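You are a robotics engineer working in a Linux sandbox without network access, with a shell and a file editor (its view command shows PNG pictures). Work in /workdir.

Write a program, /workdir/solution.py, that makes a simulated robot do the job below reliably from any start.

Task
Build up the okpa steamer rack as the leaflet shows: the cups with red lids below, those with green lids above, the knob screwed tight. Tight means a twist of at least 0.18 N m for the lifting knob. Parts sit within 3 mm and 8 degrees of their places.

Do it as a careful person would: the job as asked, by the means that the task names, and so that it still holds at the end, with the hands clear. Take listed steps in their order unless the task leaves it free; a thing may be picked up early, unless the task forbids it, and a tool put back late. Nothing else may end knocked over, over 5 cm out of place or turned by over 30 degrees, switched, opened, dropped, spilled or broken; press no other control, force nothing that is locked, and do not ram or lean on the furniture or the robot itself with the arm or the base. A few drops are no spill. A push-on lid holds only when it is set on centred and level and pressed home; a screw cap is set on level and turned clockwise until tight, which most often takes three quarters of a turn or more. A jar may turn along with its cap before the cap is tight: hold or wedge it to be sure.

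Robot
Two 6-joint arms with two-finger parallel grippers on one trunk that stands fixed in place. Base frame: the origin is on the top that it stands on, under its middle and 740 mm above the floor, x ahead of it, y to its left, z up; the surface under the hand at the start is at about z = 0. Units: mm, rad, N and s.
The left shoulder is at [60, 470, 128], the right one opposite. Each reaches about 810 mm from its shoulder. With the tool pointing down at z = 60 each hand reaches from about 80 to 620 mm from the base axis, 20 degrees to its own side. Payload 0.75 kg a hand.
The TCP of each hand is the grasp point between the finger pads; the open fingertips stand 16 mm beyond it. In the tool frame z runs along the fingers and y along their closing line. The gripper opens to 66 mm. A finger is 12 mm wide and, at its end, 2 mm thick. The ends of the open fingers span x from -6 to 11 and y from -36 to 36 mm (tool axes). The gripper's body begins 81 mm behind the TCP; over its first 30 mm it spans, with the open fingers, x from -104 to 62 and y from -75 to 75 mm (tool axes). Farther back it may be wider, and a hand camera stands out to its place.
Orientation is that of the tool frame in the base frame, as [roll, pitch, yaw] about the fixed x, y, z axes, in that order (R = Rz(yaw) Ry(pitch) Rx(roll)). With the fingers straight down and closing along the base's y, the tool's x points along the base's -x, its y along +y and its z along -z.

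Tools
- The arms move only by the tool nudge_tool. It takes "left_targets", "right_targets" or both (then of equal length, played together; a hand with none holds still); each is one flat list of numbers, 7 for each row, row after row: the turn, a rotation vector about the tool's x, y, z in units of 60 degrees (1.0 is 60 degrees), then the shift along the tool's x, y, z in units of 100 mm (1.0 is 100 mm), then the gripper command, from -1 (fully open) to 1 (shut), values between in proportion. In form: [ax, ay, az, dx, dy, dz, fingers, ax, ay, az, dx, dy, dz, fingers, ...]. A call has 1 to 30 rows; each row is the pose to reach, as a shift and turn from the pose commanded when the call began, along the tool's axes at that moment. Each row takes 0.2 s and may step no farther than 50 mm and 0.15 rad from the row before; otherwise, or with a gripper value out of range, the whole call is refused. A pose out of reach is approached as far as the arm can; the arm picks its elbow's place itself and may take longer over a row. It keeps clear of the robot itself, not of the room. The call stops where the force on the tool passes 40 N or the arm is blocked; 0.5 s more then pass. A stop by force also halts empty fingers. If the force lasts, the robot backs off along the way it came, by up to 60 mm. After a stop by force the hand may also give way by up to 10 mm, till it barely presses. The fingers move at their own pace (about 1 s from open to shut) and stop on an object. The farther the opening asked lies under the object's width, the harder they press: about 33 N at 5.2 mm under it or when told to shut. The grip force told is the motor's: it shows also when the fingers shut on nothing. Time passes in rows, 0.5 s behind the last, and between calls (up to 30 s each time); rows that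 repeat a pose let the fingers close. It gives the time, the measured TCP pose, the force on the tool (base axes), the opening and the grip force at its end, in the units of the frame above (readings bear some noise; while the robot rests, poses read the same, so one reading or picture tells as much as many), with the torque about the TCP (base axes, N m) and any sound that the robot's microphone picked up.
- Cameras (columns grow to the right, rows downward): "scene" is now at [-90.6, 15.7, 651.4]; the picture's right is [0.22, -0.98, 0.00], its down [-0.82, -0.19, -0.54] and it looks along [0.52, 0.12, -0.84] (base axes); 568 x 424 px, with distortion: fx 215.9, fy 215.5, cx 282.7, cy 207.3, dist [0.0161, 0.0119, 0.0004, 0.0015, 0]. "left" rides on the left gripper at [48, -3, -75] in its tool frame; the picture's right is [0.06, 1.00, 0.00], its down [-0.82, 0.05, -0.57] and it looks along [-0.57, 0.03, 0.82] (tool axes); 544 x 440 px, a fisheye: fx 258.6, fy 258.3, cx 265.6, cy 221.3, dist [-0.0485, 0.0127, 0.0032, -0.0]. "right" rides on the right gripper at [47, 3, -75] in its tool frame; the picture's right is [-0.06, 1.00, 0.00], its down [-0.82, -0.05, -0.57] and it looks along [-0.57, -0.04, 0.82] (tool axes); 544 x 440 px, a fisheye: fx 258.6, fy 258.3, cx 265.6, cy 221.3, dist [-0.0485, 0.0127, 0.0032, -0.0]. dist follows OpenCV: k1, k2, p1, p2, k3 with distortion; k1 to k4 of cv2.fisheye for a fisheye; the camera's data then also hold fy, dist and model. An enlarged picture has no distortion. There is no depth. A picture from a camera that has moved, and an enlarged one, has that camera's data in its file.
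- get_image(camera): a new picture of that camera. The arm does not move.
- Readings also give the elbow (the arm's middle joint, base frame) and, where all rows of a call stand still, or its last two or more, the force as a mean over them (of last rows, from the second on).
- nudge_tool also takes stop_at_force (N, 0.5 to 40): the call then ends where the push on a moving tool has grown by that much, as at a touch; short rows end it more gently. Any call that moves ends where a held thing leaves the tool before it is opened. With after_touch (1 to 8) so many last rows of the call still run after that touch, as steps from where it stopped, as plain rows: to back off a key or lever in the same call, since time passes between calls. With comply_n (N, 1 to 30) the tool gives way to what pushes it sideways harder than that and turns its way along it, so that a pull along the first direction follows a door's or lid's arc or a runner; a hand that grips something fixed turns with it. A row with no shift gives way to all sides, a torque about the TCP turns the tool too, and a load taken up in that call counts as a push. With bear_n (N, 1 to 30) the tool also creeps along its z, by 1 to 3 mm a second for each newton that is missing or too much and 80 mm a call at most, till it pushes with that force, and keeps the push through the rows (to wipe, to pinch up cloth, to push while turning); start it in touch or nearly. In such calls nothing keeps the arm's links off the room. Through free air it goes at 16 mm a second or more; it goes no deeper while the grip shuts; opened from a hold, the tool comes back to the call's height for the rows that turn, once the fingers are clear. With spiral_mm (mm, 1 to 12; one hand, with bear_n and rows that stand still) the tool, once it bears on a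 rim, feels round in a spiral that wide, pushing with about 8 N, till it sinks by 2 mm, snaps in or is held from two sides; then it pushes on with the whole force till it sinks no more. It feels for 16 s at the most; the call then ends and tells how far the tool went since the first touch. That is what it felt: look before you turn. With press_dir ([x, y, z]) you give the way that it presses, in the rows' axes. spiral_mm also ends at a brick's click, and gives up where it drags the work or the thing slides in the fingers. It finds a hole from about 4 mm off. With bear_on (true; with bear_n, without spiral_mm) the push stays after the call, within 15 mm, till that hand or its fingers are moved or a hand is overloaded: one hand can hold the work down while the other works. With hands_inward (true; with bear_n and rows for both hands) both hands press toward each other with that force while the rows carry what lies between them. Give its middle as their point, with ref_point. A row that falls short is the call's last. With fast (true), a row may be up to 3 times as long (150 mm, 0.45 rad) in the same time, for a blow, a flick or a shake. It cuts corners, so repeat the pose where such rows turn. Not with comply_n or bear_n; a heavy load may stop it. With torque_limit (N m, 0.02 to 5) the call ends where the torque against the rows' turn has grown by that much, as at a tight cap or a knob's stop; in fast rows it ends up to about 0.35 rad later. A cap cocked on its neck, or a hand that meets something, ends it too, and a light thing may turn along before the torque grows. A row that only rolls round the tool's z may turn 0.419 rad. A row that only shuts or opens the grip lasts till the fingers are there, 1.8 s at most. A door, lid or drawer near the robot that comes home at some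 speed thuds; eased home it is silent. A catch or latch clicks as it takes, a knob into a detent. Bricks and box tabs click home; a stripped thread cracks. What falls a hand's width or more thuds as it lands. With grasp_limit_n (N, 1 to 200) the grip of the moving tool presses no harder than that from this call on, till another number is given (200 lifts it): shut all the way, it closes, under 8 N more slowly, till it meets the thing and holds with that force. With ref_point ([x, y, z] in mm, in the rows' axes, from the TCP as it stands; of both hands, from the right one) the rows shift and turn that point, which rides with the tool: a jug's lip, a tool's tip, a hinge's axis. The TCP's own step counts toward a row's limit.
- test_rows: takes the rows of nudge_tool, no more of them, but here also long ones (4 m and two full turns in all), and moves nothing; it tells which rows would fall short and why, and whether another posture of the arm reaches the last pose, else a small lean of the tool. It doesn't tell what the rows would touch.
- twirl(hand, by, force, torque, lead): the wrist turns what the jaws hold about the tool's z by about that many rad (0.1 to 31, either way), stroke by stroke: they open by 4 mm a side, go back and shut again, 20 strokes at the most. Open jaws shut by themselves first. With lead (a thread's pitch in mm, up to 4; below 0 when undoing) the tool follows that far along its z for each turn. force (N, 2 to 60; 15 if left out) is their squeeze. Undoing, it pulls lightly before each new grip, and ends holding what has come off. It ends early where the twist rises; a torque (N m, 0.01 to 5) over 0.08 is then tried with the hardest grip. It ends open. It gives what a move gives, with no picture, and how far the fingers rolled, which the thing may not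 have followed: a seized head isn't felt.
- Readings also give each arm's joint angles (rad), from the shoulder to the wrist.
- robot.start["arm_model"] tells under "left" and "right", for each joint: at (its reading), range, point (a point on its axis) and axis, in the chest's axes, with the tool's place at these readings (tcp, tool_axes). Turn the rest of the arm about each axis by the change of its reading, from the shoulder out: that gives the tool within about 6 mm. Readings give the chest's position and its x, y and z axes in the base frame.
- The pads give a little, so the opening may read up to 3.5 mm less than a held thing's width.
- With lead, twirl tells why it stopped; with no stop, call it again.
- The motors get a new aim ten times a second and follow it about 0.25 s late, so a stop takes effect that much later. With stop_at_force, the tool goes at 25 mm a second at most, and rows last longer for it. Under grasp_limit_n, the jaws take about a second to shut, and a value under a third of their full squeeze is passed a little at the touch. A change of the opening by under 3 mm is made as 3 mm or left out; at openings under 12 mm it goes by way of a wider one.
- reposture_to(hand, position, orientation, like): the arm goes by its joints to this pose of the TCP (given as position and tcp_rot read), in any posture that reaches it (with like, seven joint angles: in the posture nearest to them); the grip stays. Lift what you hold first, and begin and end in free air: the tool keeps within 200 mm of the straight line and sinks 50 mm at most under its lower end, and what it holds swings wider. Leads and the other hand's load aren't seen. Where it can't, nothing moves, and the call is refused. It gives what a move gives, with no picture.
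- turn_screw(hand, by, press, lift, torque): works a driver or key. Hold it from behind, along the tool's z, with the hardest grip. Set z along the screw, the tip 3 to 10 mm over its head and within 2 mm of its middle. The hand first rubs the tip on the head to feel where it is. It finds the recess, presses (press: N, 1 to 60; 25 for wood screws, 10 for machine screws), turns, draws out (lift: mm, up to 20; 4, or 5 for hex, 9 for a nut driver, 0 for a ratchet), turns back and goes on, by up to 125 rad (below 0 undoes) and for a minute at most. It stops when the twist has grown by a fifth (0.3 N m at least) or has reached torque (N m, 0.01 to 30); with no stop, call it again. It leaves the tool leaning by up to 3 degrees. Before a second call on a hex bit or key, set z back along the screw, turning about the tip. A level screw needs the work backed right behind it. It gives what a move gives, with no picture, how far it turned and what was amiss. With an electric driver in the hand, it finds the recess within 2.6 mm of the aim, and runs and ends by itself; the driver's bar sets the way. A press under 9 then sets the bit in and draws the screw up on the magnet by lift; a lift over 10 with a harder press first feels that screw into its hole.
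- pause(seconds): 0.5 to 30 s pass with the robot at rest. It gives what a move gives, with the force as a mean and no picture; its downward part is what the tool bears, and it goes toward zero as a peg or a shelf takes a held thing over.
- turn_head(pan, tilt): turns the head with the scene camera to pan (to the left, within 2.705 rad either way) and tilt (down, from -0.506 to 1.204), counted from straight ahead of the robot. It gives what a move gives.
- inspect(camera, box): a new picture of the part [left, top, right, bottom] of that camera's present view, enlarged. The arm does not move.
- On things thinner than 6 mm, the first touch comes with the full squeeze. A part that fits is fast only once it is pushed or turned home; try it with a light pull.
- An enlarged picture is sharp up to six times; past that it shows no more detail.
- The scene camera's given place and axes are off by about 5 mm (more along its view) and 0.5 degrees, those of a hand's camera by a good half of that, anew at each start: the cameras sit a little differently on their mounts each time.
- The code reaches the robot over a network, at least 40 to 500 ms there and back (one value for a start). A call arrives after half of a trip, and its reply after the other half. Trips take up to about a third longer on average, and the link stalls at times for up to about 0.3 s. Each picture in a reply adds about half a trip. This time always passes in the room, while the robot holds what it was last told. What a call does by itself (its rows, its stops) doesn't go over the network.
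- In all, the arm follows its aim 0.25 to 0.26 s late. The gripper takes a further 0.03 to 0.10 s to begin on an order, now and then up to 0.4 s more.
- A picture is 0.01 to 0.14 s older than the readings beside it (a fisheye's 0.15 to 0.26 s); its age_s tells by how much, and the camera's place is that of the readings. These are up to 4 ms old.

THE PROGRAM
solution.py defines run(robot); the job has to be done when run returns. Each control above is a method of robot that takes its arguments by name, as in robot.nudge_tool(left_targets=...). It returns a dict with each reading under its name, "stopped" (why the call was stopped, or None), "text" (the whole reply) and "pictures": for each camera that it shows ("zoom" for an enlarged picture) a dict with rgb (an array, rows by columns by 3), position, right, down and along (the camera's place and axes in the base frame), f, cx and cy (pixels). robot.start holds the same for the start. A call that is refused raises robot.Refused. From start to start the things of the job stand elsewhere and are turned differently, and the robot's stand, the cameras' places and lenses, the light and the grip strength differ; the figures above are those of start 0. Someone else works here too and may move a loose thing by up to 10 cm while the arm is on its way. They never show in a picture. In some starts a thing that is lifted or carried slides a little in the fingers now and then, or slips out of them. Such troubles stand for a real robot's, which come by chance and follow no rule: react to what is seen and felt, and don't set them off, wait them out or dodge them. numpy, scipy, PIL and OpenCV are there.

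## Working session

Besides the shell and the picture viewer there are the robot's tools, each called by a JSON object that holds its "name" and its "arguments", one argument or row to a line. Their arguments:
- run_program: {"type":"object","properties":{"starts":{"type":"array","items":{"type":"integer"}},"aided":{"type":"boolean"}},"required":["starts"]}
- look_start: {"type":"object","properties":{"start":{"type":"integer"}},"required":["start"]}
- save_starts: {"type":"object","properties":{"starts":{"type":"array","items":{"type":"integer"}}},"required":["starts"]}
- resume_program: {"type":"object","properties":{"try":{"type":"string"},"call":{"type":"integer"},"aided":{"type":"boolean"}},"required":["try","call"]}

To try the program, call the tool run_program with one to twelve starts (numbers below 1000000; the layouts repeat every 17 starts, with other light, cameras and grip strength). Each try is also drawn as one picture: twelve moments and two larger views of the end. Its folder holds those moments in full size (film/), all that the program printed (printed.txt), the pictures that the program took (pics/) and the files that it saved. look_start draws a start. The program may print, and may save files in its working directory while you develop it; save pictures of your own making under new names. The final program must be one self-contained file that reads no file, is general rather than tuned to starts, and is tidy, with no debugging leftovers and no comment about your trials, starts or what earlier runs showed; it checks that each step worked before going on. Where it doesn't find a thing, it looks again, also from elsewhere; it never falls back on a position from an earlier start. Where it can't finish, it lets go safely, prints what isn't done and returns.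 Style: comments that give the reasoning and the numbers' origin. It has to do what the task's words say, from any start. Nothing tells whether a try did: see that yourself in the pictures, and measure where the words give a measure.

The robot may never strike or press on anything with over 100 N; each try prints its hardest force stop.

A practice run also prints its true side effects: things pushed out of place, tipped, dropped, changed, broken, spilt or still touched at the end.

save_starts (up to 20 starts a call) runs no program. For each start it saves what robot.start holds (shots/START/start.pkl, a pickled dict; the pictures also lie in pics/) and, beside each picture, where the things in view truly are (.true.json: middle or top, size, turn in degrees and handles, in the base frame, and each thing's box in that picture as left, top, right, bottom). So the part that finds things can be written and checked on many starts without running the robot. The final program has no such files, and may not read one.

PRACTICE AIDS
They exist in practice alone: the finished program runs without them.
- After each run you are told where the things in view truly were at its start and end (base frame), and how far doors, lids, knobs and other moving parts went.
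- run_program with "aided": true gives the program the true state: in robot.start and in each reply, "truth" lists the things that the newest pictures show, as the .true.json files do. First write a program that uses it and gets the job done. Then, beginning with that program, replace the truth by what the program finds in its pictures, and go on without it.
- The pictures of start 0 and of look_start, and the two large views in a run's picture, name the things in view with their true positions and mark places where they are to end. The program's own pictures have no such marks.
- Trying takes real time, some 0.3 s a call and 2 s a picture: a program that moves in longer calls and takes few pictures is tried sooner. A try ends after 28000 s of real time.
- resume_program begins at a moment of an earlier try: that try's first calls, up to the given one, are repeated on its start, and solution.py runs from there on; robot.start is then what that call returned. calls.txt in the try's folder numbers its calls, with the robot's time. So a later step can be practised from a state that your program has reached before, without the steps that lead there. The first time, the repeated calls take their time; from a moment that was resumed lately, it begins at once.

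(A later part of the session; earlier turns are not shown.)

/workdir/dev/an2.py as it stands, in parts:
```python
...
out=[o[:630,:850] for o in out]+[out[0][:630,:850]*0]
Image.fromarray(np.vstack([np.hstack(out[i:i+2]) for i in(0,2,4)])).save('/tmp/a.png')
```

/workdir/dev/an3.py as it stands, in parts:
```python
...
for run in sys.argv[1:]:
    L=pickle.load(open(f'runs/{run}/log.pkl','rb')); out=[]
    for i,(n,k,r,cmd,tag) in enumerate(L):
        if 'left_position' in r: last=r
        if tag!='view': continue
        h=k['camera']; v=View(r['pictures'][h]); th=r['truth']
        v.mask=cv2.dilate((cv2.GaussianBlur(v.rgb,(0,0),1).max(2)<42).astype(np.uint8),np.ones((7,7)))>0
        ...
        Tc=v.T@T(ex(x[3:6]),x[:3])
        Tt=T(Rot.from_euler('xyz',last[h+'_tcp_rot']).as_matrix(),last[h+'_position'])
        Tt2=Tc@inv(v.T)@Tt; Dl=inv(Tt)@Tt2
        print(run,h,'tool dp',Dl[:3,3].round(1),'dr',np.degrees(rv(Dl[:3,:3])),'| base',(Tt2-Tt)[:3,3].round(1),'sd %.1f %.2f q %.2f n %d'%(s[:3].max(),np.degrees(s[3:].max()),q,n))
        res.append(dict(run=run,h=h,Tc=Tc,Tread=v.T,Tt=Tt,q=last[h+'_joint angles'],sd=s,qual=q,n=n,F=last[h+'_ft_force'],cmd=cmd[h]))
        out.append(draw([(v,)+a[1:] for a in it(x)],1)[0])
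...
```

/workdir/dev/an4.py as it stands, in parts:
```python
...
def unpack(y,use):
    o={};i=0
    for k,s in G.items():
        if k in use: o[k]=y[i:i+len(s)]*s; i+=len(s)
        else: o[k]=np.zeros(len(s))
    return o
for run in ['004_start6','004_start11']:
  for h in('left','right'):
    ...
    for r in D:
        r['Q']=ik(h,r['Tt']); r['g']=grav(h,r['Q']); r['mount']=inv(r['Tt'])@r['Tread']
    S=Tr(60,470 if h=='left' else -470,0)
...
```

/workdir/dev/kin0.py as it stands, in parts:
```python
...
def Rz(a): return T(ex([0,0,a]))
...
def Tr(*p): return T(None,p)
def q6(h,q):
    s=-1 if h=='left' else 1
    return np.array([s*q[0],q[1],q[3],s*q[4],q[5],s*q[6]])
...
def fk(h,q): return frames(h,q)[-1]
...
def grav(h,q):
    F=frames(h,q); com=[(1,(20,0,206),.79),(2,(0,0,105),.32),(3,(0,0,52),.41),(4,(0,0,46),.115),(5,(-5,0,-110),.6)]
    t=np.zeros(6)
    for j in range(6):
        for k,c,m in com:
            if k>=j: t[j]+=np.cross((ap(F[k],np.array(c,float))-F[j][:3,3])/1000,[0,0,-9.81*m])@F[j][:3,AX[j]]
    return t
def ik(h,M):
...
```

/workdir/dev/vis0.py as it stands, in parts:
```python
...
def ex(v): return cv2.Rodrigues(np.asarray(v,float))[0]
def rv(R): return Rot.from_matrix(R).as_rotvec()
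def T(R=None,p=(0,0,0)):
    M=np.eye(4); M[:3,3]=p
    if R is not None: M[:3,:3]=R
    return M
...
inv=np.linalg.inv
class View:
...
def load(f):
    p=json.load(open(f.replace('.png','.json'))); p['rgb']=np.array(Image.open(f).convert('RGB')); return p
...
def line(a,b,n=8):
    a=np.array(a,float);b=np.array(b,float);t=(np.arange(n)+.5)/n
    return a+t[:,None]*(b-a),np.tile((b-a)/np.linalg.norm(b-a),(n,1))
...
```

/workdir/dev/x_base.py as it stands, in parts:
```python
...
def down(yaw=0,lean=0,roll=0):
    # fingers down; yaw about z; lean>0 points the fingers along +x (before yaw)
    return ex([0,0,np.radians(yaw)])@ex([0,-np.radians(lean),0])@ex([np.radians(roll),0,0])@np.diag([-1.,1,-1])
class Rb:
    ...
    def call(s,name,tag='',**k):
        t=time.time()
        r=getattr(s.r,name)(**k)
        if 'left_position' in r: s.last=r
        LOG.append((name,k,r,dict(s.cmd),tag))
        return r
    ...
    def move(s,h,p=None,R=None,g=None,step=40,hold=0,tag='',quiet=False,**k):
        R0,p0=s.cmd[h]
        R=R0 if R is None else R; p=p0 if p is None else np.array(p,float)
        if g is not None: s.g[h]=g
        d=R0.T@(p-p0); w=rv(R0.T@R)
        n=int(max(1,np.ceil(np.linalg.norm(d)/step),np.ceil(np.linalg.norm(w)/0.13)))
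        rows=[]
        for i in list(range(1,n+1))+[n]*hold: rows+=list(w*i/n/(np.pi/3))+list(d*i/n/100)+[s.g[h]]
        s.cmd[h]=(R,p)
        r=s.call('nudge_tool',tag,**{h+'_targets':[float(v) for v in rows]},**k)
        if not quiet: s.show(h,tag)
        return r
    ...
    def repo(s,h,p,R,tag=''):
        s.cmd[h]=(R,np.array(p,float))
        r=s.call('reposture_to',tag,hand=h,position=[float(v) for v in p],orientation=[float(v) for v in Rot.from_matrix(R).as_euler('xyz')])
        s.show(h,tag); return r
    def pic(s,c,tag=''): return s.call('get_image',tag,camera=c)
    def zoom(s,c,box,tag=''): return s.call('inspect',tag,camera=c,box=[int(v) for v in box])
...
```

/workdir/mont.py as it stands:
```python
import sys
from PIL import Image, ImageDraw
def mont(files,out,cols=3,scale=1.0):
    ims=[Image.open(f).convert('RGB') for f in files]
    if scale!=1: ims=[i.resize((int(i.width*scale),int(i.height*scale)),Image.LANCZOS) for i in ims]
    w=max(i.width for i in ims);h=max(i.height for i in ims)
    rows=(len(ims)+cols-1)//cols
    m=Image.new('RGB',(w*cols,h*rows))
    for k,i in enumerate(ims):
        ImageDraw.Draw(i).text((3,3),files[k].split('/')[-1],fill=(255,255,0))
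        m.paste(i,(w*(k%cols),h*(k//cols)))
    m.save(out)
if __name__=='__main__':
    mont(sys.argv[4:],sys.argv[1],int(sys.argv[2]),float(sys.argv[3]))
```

```bash
cd /workdir; cat > dev/an5.py <<'E'
from kin0 import *
import matplotlib; matplotlib.use('Agg'); import matplotlib.pyplot as plt
fig,A=plt.subplots(4,6,figsize=(18,10))
row=0
for run,h in [('003_start2','left'),('004_start6','left'),('004_start6','right'),('004_start11','left')]:
    L=pickle.load(open(f'runs/{run}/log.pkl','rb')); prev=None; D=[]
    for n,k,r,cmd,tag in L:
        if n in('nudge_tool','reposture_to') and (h+'_targets' in k or k.get('hand')==h):
            qc=ik(h,T(*cmd[h])); qm=q6(h,r[h+'_joint angles'])
            if prev is not None:
                qe=ik(h,T(cmd[h][0]@ex(.1*rv(cmd[h][0].T@pc[0])),.9*cmd[h][1]+.1*pc[1]))
                D.append((np.degrees(qc-qm),np.degrees(qc-qe)*10,grav(h,qm)))
            prev=qc; pc=cmd[h]
    E,V,G=[np.array(a) for a in zip(*D)]
    for j in range(6):
        A[row,j].scatter(G[:,j] if j in(1,2,3,4) else V[:,j],E[:,j],c=np.clip(V[:,j],-2,2),cmap='coolwarm',s=12,vmin=-2,vmax=2); A[row,j].set_title(f'{run} {h} j{j}'); A[row,j].grid()
    row+=1
plt.tight_layout(); plt.savefig('/tmp/a.png',dpi=80)
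for s in range(17):
    d=pickle.load(open(f'shots/{s}/start.pkl','rb'))
    print(s,end=' ')
    for h in('left','right'):
        M=inv(T(Rot.from_euler('xyz',d[h+'_tcp_rot']).as_matrix(),d[h+'_position']))@View(d['pictures'][h]).T
        print(M[:3,3].round(1),M[:3,2].round(3),M[:3,0].round(3),end=' ')
    print()
E
python3 dev/an5.py
```

```text
Traceback (most recent call last):
  File "/workdir/dev/an5.py", line 2, in <module>
    import matplotlib; matplotlib.use('Agg'); import matplotlib.pyplot as plt
    ^^^^^^^^^^^^^^^^^
ModuleNotFoundError: No module named 'matplotlib'
```

```bash
cd /workdir; cat > dev/plot.py <<'E'
import numpy as np, cv2
def panel(x,y,c=None,title='',w=290,h=230):
    im=np.full((h,w,3),255,np.uint8); x=np.array(x,float);y=np.array(y,float)
    x0,x1,y0,y1=x.min(),x.max()+1e-6,y.min(),y.max()+1e-6
    f=lambda a,b:(int(30+(a-x0)/(x1-x0)*(w-40)),int(h-20-(b-y0)/(y1-y0)*(h-40)))
    if y0<0<y1: cv2.line(im,f(x0,0),f(x1,0),(200,200,200))
    for i in range(len(x)):
        k=0 if c is None else np.clip(c[i],-1,1); cv2.circle(im,f(x[i],y[i]),2,(int(120-120*k),int(120-120*abs(k)),int(120+120*k)),-1)
    for s,p in((title,(60,12)),('%.2f'%y1,(0,22)),('%.2f'%y0,(0,h-20)),('%.2f'%x0,(20,h-4)),('%.2f'%x1,(w-45,h-4))): cv2.putText(im,s,p,0,.38,(0,0,0))
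    return im
def save(rows,f='/tmp/a.png'): cv2.imwrite(f,np.vstack([np.hstack(r) for r in rows]))
E
python3 - <<'E'
s=open('/workdir/dev/an5.py').read()
s=s.replace("import matplotlib; matplotlib.use('Agg'); import matplotlib.pyplot as plt\nfig,A=plt.subplots(4,6,figsize=(18,10))","import plot; A=[]")
i=s.index("    for j in range(6):"); j=s.index("for s in range(17)")
s=s[:i]+"    A.append([plot.panel(G[:,j] if j in(1,2,3,4) else V[:,j],E[:,j],V[:,j]/2,f'{run} {h} j{j}') for j in range(6)])\nplot.save(A)\n"+s[j:]
open('/workdir/dev/an5.py','w').write(s)
E
python3 dev/an5.py
```

```text
0 [ 47.3  -4.5 -75.1] [-0.57  0.03  0.82] [0.06 1.   0.  ] [ 46.8   1.9 -75.7] [-0.57 -0.04  0.82] [-0.06  1.    0.  ] 
1 [ 48.1  -3.8 -75. ] [-0.57  0.03  0.82] [0.06 1.   0.  ] [ 47.6   2.5 -75.8] [-0.57 -0.04  0.82] [-0.06  1.    0.  ] 
2 [ 48.7  -3.8 -75.1] [-0.57  0.03  0.82] [0.06 1.   0.  ] [ 47.7   2.2 -76.2] [-0.57 -0.04  0.82] [-0.06  1.    0.  ] 
3 [ 45.3  -3.  -75. ] [-0.57  0.03  0.82] [ 0.06  1.   -0.  ] [ 46.6   2.9 -76.3] [-0.57 -0.03  0.82] [-0.06  1.   -0.  ] 
4 [ 46.7  -4.5 -75.3] [-0.58  0.03  0.82] [0.06 1.   0.  ] [ 46.9   2.2 -76.4] [-0.57 -0.04  0.82] [-0.06  1.    0.  ] 
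5 [ 46.7  -1.6 -75.1] [-0.57  0.04  0.82] [ 0.06  1.   -0.  ] [ 47.7   3.5 -76. ] [-0.57 -0.04  0.82] [-0.06  1.   -0.  ] 
6 [ 47.6  -4.2 -75.2] [-0.57  0.03  0.82] [0.06 1.   0.  ] [ 47.3   2.2 -76. ] [-0.57 -0.04  0.82] [-0.06  1.    0.  ] 
7 [ 48.6  -4.2 -75.2] [-0.57  0.03  0.82] [0.06 1.   0.  ] [ 48.    1.7 -76.3] [-0.57 -0.03  0.82] [-0.06  1.    0.  ] 
8 [ 47.3  -0.8 -75.2] [-0.57  0.03  0.82] [0.06 1.   0.  ] [ 47.7   3.8 -76.2] [-0.57 -0.04  0.82] [-0.06  1.    0.  ] 
9 [ 47.8  -4.6 -75. ] [-0.57  0.03  0.82] [0.06 1.   0.  ] [ 47.4   1.9 -76.3] [-0.58 -0.04  0.82] [-0.06  1.    0.  ] 
10 [ 46.8  -1.3 -75.2] [-0.57  0.04  0.82] [ 0.06  1.   -0.  ] [ 47.5   3.7 -76.3] [-0.57 -0.04  0.82] [-0.06  1.    0.  ] 
11 [ 47.8  -1.4 -75. ] [-0.57  0.04  0.82] [ 0.06  1.   -0.  ] [ 47.9   3.5 -76.4] [-0.57 -0.03  0.82] [-0.06  1.   -0.  ] 
12 [ 48.   -1.4 -75.2] [-0.57  0.03  0.82] [0.06 1.   0.  ] [ 47.9   3.5 -76.3] [-0.57 -0.03  0.82] [-0.06  1.    0.  ] 
13 [ 46.9  -4.  -74.9] [-0.57  0.04  0.82] [0.06 1.   0.  ] [ 47.1   2.3 -76. ] [-0.57 -0.03  0.82] [-0.06  1.   -0.  ] 
14 [ 48.4  -4.4 -75.1] [-0.57  0.03  0.82] [ 0.06  1.   -0.  ] [ 47.6   2.  -76.2] [-0.57 -0.04  0.82] [-0.06  1.    0.  ] 
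15 [ 46.   -2.6 -75.1] [-0.57  0.03  0.82] [0.06 1.   0.  ] [ 46.5   3.2 -76.2] [-0.57 -0.04  0.82] [-0.06  1.    0.  ] 
16 [ 47.3  -1.3 -75. ] [-0.57  0.04  0.82] [ 0.06  1.   -0.  ] [ 47.5   3.8 -76.2] [-0.57 -0.03  0.82] [-0.06  1.   -0.  ] 
```

View /tmp/a.png

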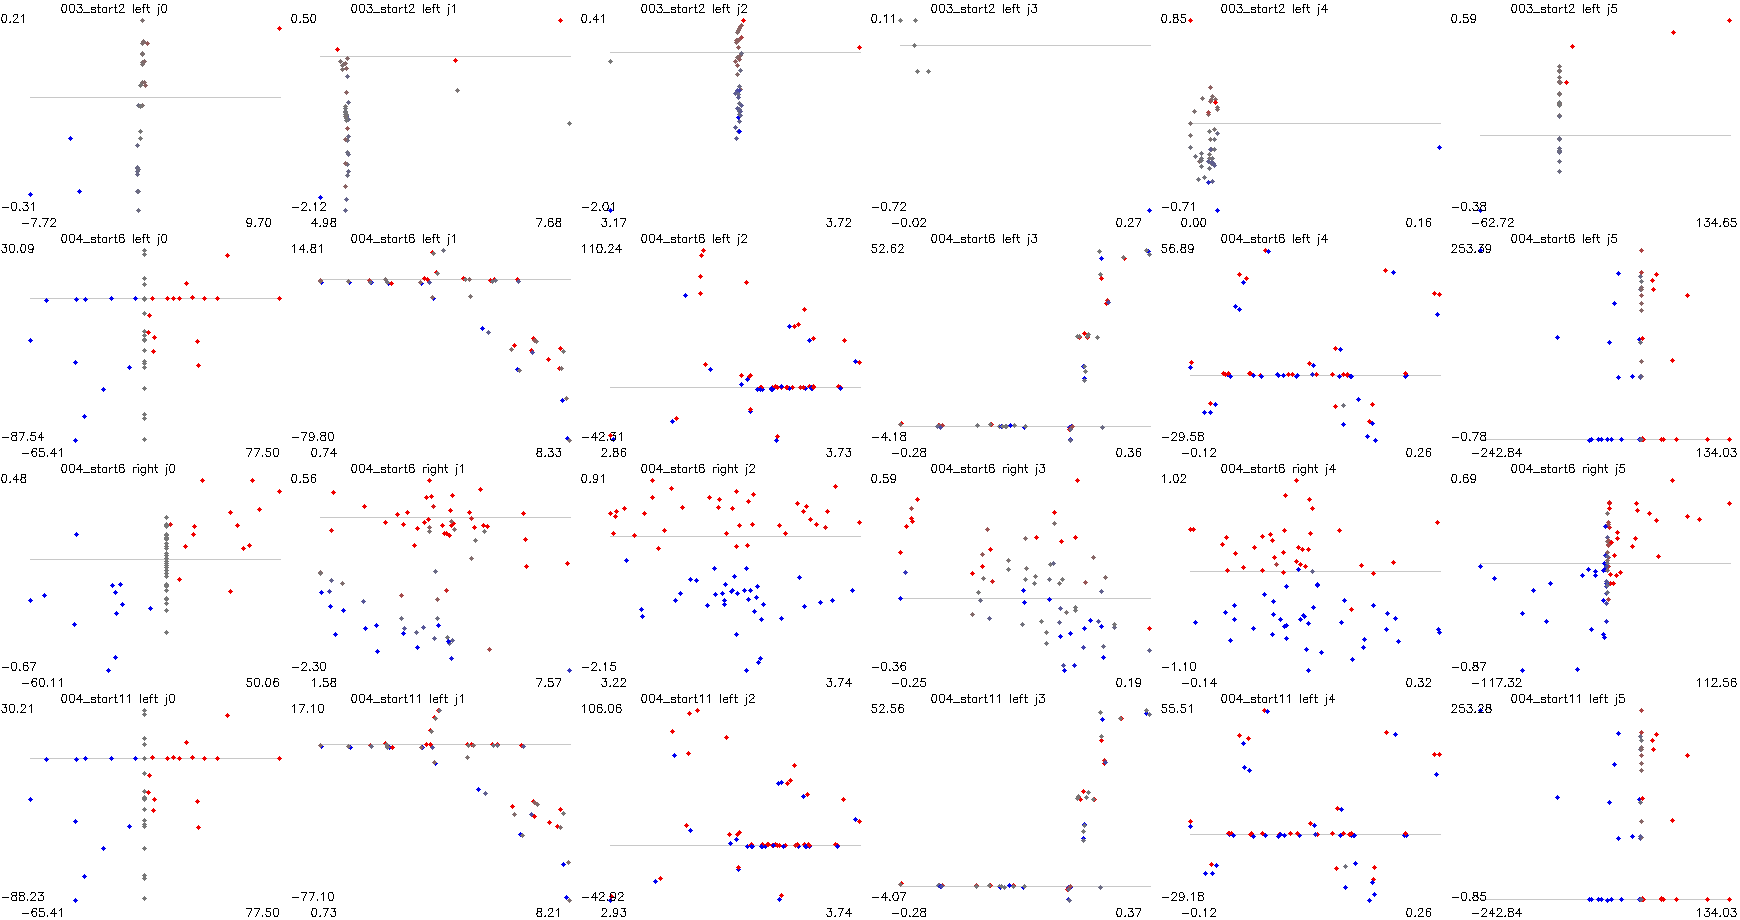

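```bash
cd /workdir; cat > dev/an6.py <<'E'
from kin0 import *
res=pickle.load(open('/tmp/an3.pkl','rb'))
for r in res[:14]+res[26:36]:
    M=inv(r['Tt'])@r['Tread']; Tq=fk(r['h'],q6(r['h'],r['q'])); M2=inv(Tq)@r['Tread']
    print(r['h'],M[:3,3].round(1),np.degrees(rv(M[:3,:3])),M2[:3,3].round(1),np.degrees(rv(M2[:3,:3])),'base',(r['Tread']@inv(T(M[:3,:3],[47.5,-3 if r['h']=='left' else 3,-75.5])))[:3,3]-r['Tt'][:3,3])
E
python3 dev/an6.py; sed -i "s/r\['mount'\]=inv(r\['Tt'\])@r\['Tread'\]/r['mount']=inv(D[0]['Tt'])@D[0]['Tread']/" dev/an4.py; python3 dev/an4.py | grep -v "^  "
```

```text
left [ 48.5  -4.  -74.6] [-28.05 -26.35  83.67] [ 48.9  -4.4 -74.1] [-28.03 -26.32  83.72] base [-0.47 -1.27 -0.88]
left [ 46.9  -2.  -74.5] [-28.04 -26.59  83.67] [ 46.9  -2.2 -74.6] [-28.2  -26.6   83.55] base [ 0.21 -1.3  -0.72]
left [ 46.8  -4.1 -74.8] [-27.99 -26.37  83.64] [ 46.9  -3.9 -74.3] [-27.92 -26.38  83.59] base [-0.13 -1.29 -0.78]
left [ 46.7  -4.2 -73.8] [-27.97 -26.5   83.65] [ 47.   -4.3 -73.8] [-28.09 -26.56  83.62] base [ 0.03 -1.38 -1.72]
left [ 46.5  -2.8 -74.5] [-28.09 -26.59  83.68] [ 46.3  -2.8 -75.2] [-28.21 -26.63  83.64] base [ 0.13 -0.95 -1.09]
left [ 48.1  -4.3 -74.6] [-27.98 -26.46  83.65] [ 47.6  -4.5 -74.5] [-28.06 -26.6   83.64] base [-0.34 -1.18 -1.16]
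left [ 46.8  -3.5 -73.8] [-28.01 -26.45  83.59] [ 47.1  -3.1 -73.9] [-28.08 -26.46  83.48] base [ 0.22 -1.21 -1.43]
left [ 46.7  -3.8 -74.9] [-27.9  -26.54  83.69] [ 46.6  -3.4 -74.6] [-28.06 -26.48  83.61] base [ 0.15 -1.19 -0.52]
left [ 48.2  -4.1 -74.3] [-28.05 -26.36  83.72] [ 48.3  -4.3 -74.5] [-28.11 -26.43  83.62] base [-0.24 -1.22 -1.26]
left [ 48.6  -3.7 -75.3] [-27.93 -26.42  83.71] [ 48.4  -4.  -75.4] [-28.03 -26.54  83.6 ] base [-0.24 -1.09 -0.67]
left [ 48.4  -4.3 -74.5] [-27.96 -26.48  83.69] [ 48.5  -4.2 -74.3] [-28.   -26.38  83.72] base [-0.17 -1.36 -1.24]
left [ 48.4  -3.7 -74.4] [-28.03 -26.41  83.61] [ 48.5  -3.8 -74.5] [-28.06 -26.38  83.68] base [-0.17 -1.22 -0.99]
left [ 48.1  -1.4 -74.6] [-28.1  -26.43  83.65] [ 48.1  -1.8 -74.6] [-28.12 -26.53  83.66] base [-0.58 -1.79 -0.45]
left [ 48.5  -1.7 -74.4] [-28.2  -26.47  83.74] [ 48.5  -1.5 -74.6] [-28.11 -26.49  83.71] base [-0.19 -1.86 -0.74]
right [ 48.1   2.3 -74.9] [-26.82 -28.5   90.21] [ 47.9   2.6 -75.1] [-26.92 -28.64  90.3 ] base [ 0.24 -0.77 -0.71]
right [ 48.2   2.4 -75. ] [-26.89 -28.26  90.47] [ 47.8   2.4 -74.5] [-26.84 -28.38  90.5 ] base [-0.4  -0.74 -0.66]
right [ 47.8   2.2 -75.1] [-26.73 -28.53  90.17] [ 48.1   2.1 -74.8] [-26.63 -28.57  90.19] base [-0.24 -0.83 -0.44]
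right [ 47.9   2.6 -75. ] [-26.74 -28.52  90.22] [ 47.7   2.6 -74.8] [-26.85 -28.54  90.2 ] base [ 0.16 -0.42 -0.59]
right [ 48.3   2.9 -74.8] [-26.96 -28.49  90.21] [ 48.5   2.9 -74.7] [-26.97 -28.51  90.35] base [ 0.53 -0.83 -0.51]
right [ 48.3   2.9 -75.9] [-26.79 -28.51  90.27] [ 48.    2.6 -76.1] [-26.8  -28.58  90.3 ] base [ 0.09 -0.92  0.03]
right [ 48.2   2.3 -74.7] [-26.79 -28.5   90.33] [ 48.    2.1 -74.9] [-26.88 -28.53  90.28] base [-0.42 -0.86 -0.84]
right [ 47.3   2.2 -75.3] [-26.71 -28.59  90.28] [ 47.6   2.5 -75.2] [-26.79 -28.56  90.34] base [ 0.24 -0.87 -0.14]
right [ 47.9   2.5 -75.7] [-26.81 -28.5   90.24] [ 47.4   2.5 -75.6] [-26.86 -28.54  90.31] base [-0.08 -0.68  0.11]
right [ 47.8   2.5 -75.3] [-26.79 -28.45  90.24] [ 47.9   2.4 -75.1] [-26.84 -28.57  90.34] base [ 0.17 -0.59 -0.28]
004_start6 left 23 [] rms [0.97 2.26 1.17 0.29 0.23 0.27]
004_start6 left 23 ['basep'] rms [0.93 2.01 1.11 0.27 0.19 0.24]
004_start6 left 23 ['basep', 'baser'] rms [0.96 1.79 1.25 0.29 0.2  0.21]
004_start6 left 23 ['basep', 'baser', 'flex'] rms [0.86 1.83 1.23 0.27 0.19 0.21]
004_start6 left 23 ['basep', 'baser', 'flex', 'scale'] rms [0.9  1.64 0.96 0.27 0.17 0.18]
004_start6 right 19 [] rms [1.97 2.5  2.3  0.34 0.29 0.27]
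004_start6 right 19 ['basep'] rms [1.4  1.54 1.42 0.35 0.3  0.26]
004_start6 right 19 ['basep', 'baser'] rms [1.45 1.59 1.07 0.33 0.27 0.27]
004_start6 right 19 ['basep', 'baser', 'flex'] rms [1.41 1.55 1.02 0.35 0.23 0.28]
004_start6 right 19 ['basep', 'baser', 'flex', 'scale'] rms [1.37 1.51 1.11 0.34 0.22 0.26]
004_start11 left 18 [] rms [1.09 2.9  1.37 0.27 0.13 0.21]
004_start11 left 18 ['basep'] rms [0.81 2.35 1.15 0.25 0.14 0.24]
004_start11 left 18 ['basep', 'baser'] rms [0.97 2.05 0.97 0.24 0.16 0.17]
004_start11 left 18 ['basep', 'baser', 'flex'] rms [0.9  1.91 0.78 0.22 0.16 0.15]
004_start11 left 18 ['basep', 'baser', 'flex', 'scale'] rms [0.8  1.92 0.81 0.21 0.14 0.12]
004_start11 right 21 [] rms [2.26 4.65 2.78 0.36 0.28 0.23]
004_start11 right 21 ['basep'] rms [1.24 1.57 2.21 0.33 0.19 0.21]
004_start11 right 21 ['basep', 'baser'] rms [1.15 1.61 1.21 0.29 0.15 0.22]
004_start11 right 21 ['basep', 'baser', 'flex'] rms [1.08 1.55 1.27 0.29 0.13 0.23]
004_start11 right 21 ['basep', 'baser', 'flex', 'scale'] rms [0.83 1.47 1.05 0.3  0.16 0.19]
```

```bash
cd /workdir; cat > dev/an7.py <<'E'
exec(open('dev/an4.py').read().split("for run in")[0])
import plot; A=[]
for run in ['004_start6','004_start11']:
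  L=pickle.load(open(f'runs/{run}/log.pkl','rb'))
  for h in('left','right'):
    st=np.zeros(6); prev=None; S_=[]
    for n,k,r,cmd,tag in L:
        if h+'_position' in r:
            q=q6(h,r[h+'_joint angles'])
            if prev is not None: st=np.clip(st+(q-prev)/np.radians(.4),-1,1)
            prev=q
        if tag=='view' and k['camera']==h: S_.append(st.copy())
    D=[r for r in res if r['run']==run and r['h']==h]
    for r,s in zip(D,S_): r['st']=s
    D=[r for r in D if r['qual']>.7 and r['sd'][:3].max()<1.2]
    for r in D:
        r['Q']=q6(h,r['q']); r['g']=grav(h,r['Q']); r['mount']=inv(D[0]['Tt'])@D[0]['Tread']
    S=Tr(60,470 if h=='left' else -470,0)
    def model(o,r):
        q=r['Q']+o['off']+o['flex']*r['g']+o['scale']*r['Q']+o['dirn']*r['st']+o['harm'][:6]*np.tanh(r['g']/.02)
        return S@T(ex([*o['baser'],0]),o['basep'])@inv(S)@fk(h,q)@T(ex([*o['toolr'],0]),o['toolp'])@r['mount']@T(ex(o['mount'][3:]),o['mount'][:3])
    def err(o):
        e=[]
        for r in D:
            M=model(o,r); Z=Rz(r['Q'][0])[:3,:3].T; e.append(np.r_[Z@(r['Tc'][:3,3]-M[:3,3]),Z@np.degrees(rv(r['Tc'][:3,:3]@M[:3,:3].T))])
        return np.array(e)
    B=['off','toolp','toolr','basep','baser']
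    for use in [B,B+['dirn'],B+['dirn','flex','harm']]:
        n=sum(len(G[k]) for k in use)
        s=least_squares(lambda y:np.r_[(err(unpack(y,use))/[.7,.7,.7,.15,.15,.15]).ravel(),y],np.zeros(n),loss='soft_l1'); o=unpack(s.x,use)
        print(run,h,len(D),use[5:],'rms',np.sqrt((err(o)**2).mean(0)),{k:np.degrees(o[k][:6]).round(2).tolist() for k in use[5:]})
        if use==B: e=err(o); A.append([plot.panel([r['Q'][0] for r in D],e[:,j],[r['st'][0] for r in D],f'{run} {h} e{j}') for j in range(6)])
plot.save(A)
E
python3 dev/an7.py
```

```text
004_start6 left 23 [] rms [1.43 1.55 1.25 0.23 0.28 0.2 ] {}
004_start6 left 23 ['dirn'] rms [1.39 1.48 1.24 0.22 0.28 0.19] {'dirn': [-0.07, -0.01, 0.01, -0.03, 0.0, -0.04]}
004_start6 left 23 ['dirn', 'flex', 'harm'] rms [1.36 1.44 1.19 0.24 0.27 0.17] {'dirn': [-0.09, 0.02, 0.03, 0.05, 0.07, -0.03], 'flex': [0.0, -0.05, 0.13, -0.17, 1.28, 0.76], 'harm': [-0.0, 0.02, -0.02, 0.15, -0.14, 0.06]}
004_start6 right 19 [] rms [1.6  1.55 1.1  0.31 0.3  0.26] {}
004_start6 right 19 ['dirn'] rms [1.47 1.58 1.21 0.31 0.27 0.26] {'dirn': [0.07, -0.1, -0.0, -0.05, -0.06, 0.01]}
004_start6 right 19 ['dirn', 'flex', 'harm'] rms [1.61 1.59 1.13 0.31 0.23 0.25] {'dirn': [0.08, -0.1, 0.01, -0.04, -0.06, -0.02], 'flex': [-0.0, 0.02, -0.07, 0.11, 0.06, -0.17], 'harm': [-0.0, -0.03, 0.01, 0.01, -0.17, -0.09]}
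004_start11 left 18 [] rms [1.12 1.98 1.12 0.23 0.2  0.22] {}
004_start11 left 18 ['dirn'] rms [1.1  1.91 1.12 0.2  0.19 0.18] {'dirn': [-0.09, -0.08, -0.1, -0.07, -0.36, -0.11]}
004_start11 left 18 ['dirn', 'flex', 'harm'] rms [0.93 1.89 0.9  0.18 0.19 0.15] {'dirn': [-0.09, -0.04, -0.11, -0.01, -0.33, -0.09], 'flex': [-0.0, -0.08, 0.06, -0.81, 0.52, -0.12], 'harm': [0.0, 0.02, -0.02, 0.17, -0.0, -0.1]}
004_start11 right 21 [] rms [1.45 1.45 1.25 0.26 0.2  0.25] {}
004_start11 right 21 ['dirn'] rms [1.37 1.44 1.3  0.26 0.18 0.25] {'dirn': [0.0, -0.06, 0.01, -0.0, -0.08, 0.12]}
004_start11 right 21 ['dirn', 'flex', 'harm'] rms [1.35 1.43 1.26 0.24 0.17 0.24] {'dirn': [0.02, -0.12, 0.07, 0.02, -0.08, 0.05], 'flex': [-0.0, 0.03, -0.53, 1.15, -0.75, -0.62], 'harm': [0.0, -0.05, 0.07, -0.1, 0.11, -0.36]}
```

```bash
cd /workdir; cat > dev/x3.py <<'E'
def run(robot):
    b=Rb(robot)
    def px(h,X):
        p=b.pic(h)['pictures'][h]; v=np.array([p['right'],p['down'],p['along']])@(np.array(X)-p['position'])
        r=np.hypot(v[0],v[1]); t=np.arctan2(r,v[2]) if h!='scene' else r/v[2]
        return np.array([p['cx'],p['cy']])+p['f']*t*v[:2]/r, np.linalg.norm(v), p['f']
    def z(h,X,size,tag):
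        b.call('pause',seconds=.5)
        u,d,f=px(h,X); s=max(size/d*f/2,30)
        W,H=(568,424) if h=='scene' else (544,440)
        b.zoom(h,[max(0,u[0]-s),max(0,u[1]-s),min(W,u[0]+s),min(H,u[1]+s)],tag)
    try:
        h='left'
        b.move(h,[335,200,280],down(-40))
        b.repo(h,[335,220,280],down(-40))
        b.move(h,[405,245,130],down(-32,-10))
        z(h,[373,270,25],120,'cup'); z(h,[426,279,13],90,'sleeve')
        b.move(h,[405,245,230],down(-32,0))
        b.move(h,[291,165,200],down(-53,20))
        z(h,[311,136,145],60,'tip1')
        b.move(h,[285,172,150],down(-53,50))
        z(h,[311,136,145],60,'tip2')
        z(h,[311,136,60],170,'tip2')
        b.move(h,[250,250,260],down(-53,0))
        # gripper seen square-on by the scene camera
        c=np.array(robot.start['pictures']['scene']['position']); P=np.array([230,170,230.])
        n=(P+[0,0,60]-c); n/=np.linalg.norm(n); s=np.cross([0,0,1],n); s/=np.linalg.norm(s); d=np.cross(s,n)
        if d[2]>0: d=-d
        b.repo(h,P,np.array([-n,np.cross(d,-n),d]).T); z('scene',P-d*70,260,'gfront')
        b.repo(h,P,np.array([s,np.cross(d,s),d]).T); z('scene',P-d*70,260,'gside')
        b.repo(h,[300,400,280],down(0))
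        for g in(1,0.2,-.6,-1):
            b.move(h,g=g,hold=5); b.pic(h,'fing')
        h='right'
        b.repo(h,[330,-150,260],down(40))
        b.move(h,[393,-60,100],down(50))
        z(h,[393,-60,23],70,'knob')
        b.move(h,[393,-60,250],down(50))
    finally:
        b.save()
E
cat dev/x_base.py dev/x3.py > solution.py
```

```text
(no output)
```

{"name": "run_program", "arguments": {
  "starts": [3]
}}

```text
start 3: the program ran to its end; ended at 51 s after 45 calls; force stops 0; side effects: none; picture: runs/005_start3/film.png
truly, at the start (base frame, mm): steamer stand middle [311.0, 136.0, 80.0], turned 25.0 degrees; steamer tier middle [418.0, 490.0, 24.0], turned -90.0 degrees; red okpa cup middle [211.0, 587.0, 35.0], turned 1.0 degrees; red okpa cup middle [259.0, -102.0, 35.0], turned -155.0 degrees; red okpa cup middle [101.0, 317.0, 26.0], turned -3.0 degrees; red okpa cup middle [489.0, 88.0, 26.0], turned 173.0 degrees; steamer tier middle [443.0, -281.0, 24.0], turned 174.0 degrees; green okpa cup middle [133.0, -242.0, 26.0], turned 129.0 degrees; green okpa cup middle [213.0, 450.0, 35.0], turned 58.0 degrees; green okpa cup middle [103.0, -23.0, 26.0], turned 113.0 degrees; green okpa cup middle [373.0, 270.0, 25.0], turned -179.0 degrees; spacer sleeve middle [426.0, 279.0, 13.0], turned 0.0 degrees; lifting knob middle [393.0, -60.0, 23.0], turned 149.0 degrees; right cup board middle [360.0, -150.0, 5.0], turned -90.0 degrees; steamer leaflet middle [639.0, 170.0, 133.0], turned -89.0 degrees; left cup board middle [360.0, 450.0, 5.0], turned -90.0 degrees
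truly, at the end (base frame, mm): steamer stand middle [311.0, 136.0, 80.0], turned 25.0 degrees; steamer tier middle [418.0, 490.0, 24.0], turned -90.0 degrees; red okpa cup middle [211.0, 587.0, 35.0], turned 1.0 degrees; red okpa cup middle [259.0, -102.0, 35.0], turned -155.0 degrees; red okpa cup middle [101.0, 317.0, 26.0], turned -3.0 degrees; red okpa cup middle [489.0, 88.0, 26.0], turned 173.0 degrees; steamer tier middle [443.0, -281.0, 24.0], turned 174.0 degrees; green okpa cup middle [133.0, -242.0, 26.0], turned 129.0 degrees; green okpa cup middle [213.0, 450.0, 35.0], turned 58.0 degrees; green okpa cup middle [103.0, -23.0, 26.0], turned 113.0 degrees; green okpa cup middle [373.0, 270.0, 25.0], turned -179.0 degrees; spacer sleeve middle [426.0, 279.0, 13.0], turned 0.0 degrees; lifting knob middle [393.0, -60.0, 23.0], turned 149.0 degrees; right cup board middle [360.0, -150.0, 5.0], turned -90.0 degrees; left cup board middle [360.0, 450.0, 5.0], turned -90.0 degrees; steamer leaflet middle [639.0, 170.0, 133.0], turned -89.0 degrees
         t1.9 cmd [335. 200. 280.] err [ 0.8 -3.9 -4.9] [ 0.56  0.72 -0.08] F [6.3, -6.6, 5.0] w 66.0 
         t2.9 cmd [335. 220. 280.] err [  3.3  -4.1 -12.3] [ 1.27  1.56 -0.2 ] F [6.2, -6.4, 5.4] w 66.0 
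         t4.7 cmd [405. 245. 130.] err [-3.1 -0.8 -2.5] [ 0.22  0.3  -0.01] F [0.8, -0.5, 3.5] w 66.0 
         t10.3 cmd [405. 245. 230.] err [ -0.3  -0.1 -21.5] [1.31 2.49 0.11] F [-0.9, 1.2, -5.4] w 66.0 
         t11.9 cmd [291. 165. 200.] err [  1.5  -1.8 -13.2] [1.78 1.45 0.17] F [4.6, -6.2, 2.1] w 66.0 
         t15.8 cmd [285. 172. 150.] err [  0.1  -0.4 -10.6] [1.47 1.53 0.4 ] F [5.0, -4.8, -0.4] w 66.0 
         t22.1 cmd [250. 250. 260.] err [-1.8 -0.4 -5.5] [ 0.28  0.1  -0.03] F [-4.4, 4.9, -4.1] w 66.0 
         t24.0 cmd [230. 170. 230.] err [-1.4  2.  -4.9] [ 0.49 -0.03 -0.38] F [-6.4, 3.7, -2.9] w 66.0 
         t28.2 cmd [230. 170. 230.] err [-1.   1.  -4.5] [0.95 0.54 0.15] F [-4.0, 4.2, -2.0] w 66.0 
         t32.1 cmd [300. 400. 280.] err [ 3.2 -3.  -5.6] [ 0.1   1.37 -0.49] F [6.0, -2.0, 4.0] w 66.0 
         t34.9 cmd [300. 400. 280.] err [ 3.  -1.6 -5.4] [ 0.32  1.32 -0.09] F [3.7, -1.9, 0.0] w 0.0 
         t37.6 cmd [300. 400. 280.] err [ 2.7 -1.4 -5.4] [ 0.32  1.32 -0.09] F [2.8, -0.4, 1.2] w 25.9 
         t40.4 cmd [300. 400. 280.] err [ 2.2 -0.8 -5.6] [ 0.32  1.43 -0.04] F [3.3, -1.8, 2.9] w 53.0 
         t43.0 cmd [300. 400. 280.] err [ 2.  -0.6 -5.8] [ 0.49  1.26 -0.1 ] F [4.9, -0.2, 3.3] w 66.0 
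         t44.9 cmd [ 330. -150.  260.] err [-1.  -2.7 -4.7] [-1.1   0.65 -0.6 ] F [-4.9, -6.3, -4.4] w 66.0 
         t46.7 cmd [393. -60. 100.] err [-0.1 -6.7 -4.9] [-1.06  0.78 -0.69] F [-6.4, -7.9, -1.0] w 66.0 
         t50.5 cmd [393. -60. 250.] err [  2.2  -2.4 -30.8] [-0.71  0.57 -0.52] F [-3.5, -4.6, -1.9] w 66.0
```

```bash
cd /workdir/runs/005*/pics; ls *zoom.png; python3 /workdir/mont.py /tmp/a.png 3 1 $(ls *zoom.png)
```

```text
007_zoom.png
010_zoom.png
016_zoom.png
021_zoom.png
024_zoom.png
030_zoom.png
034_zoom.png
051_zoom.png
```

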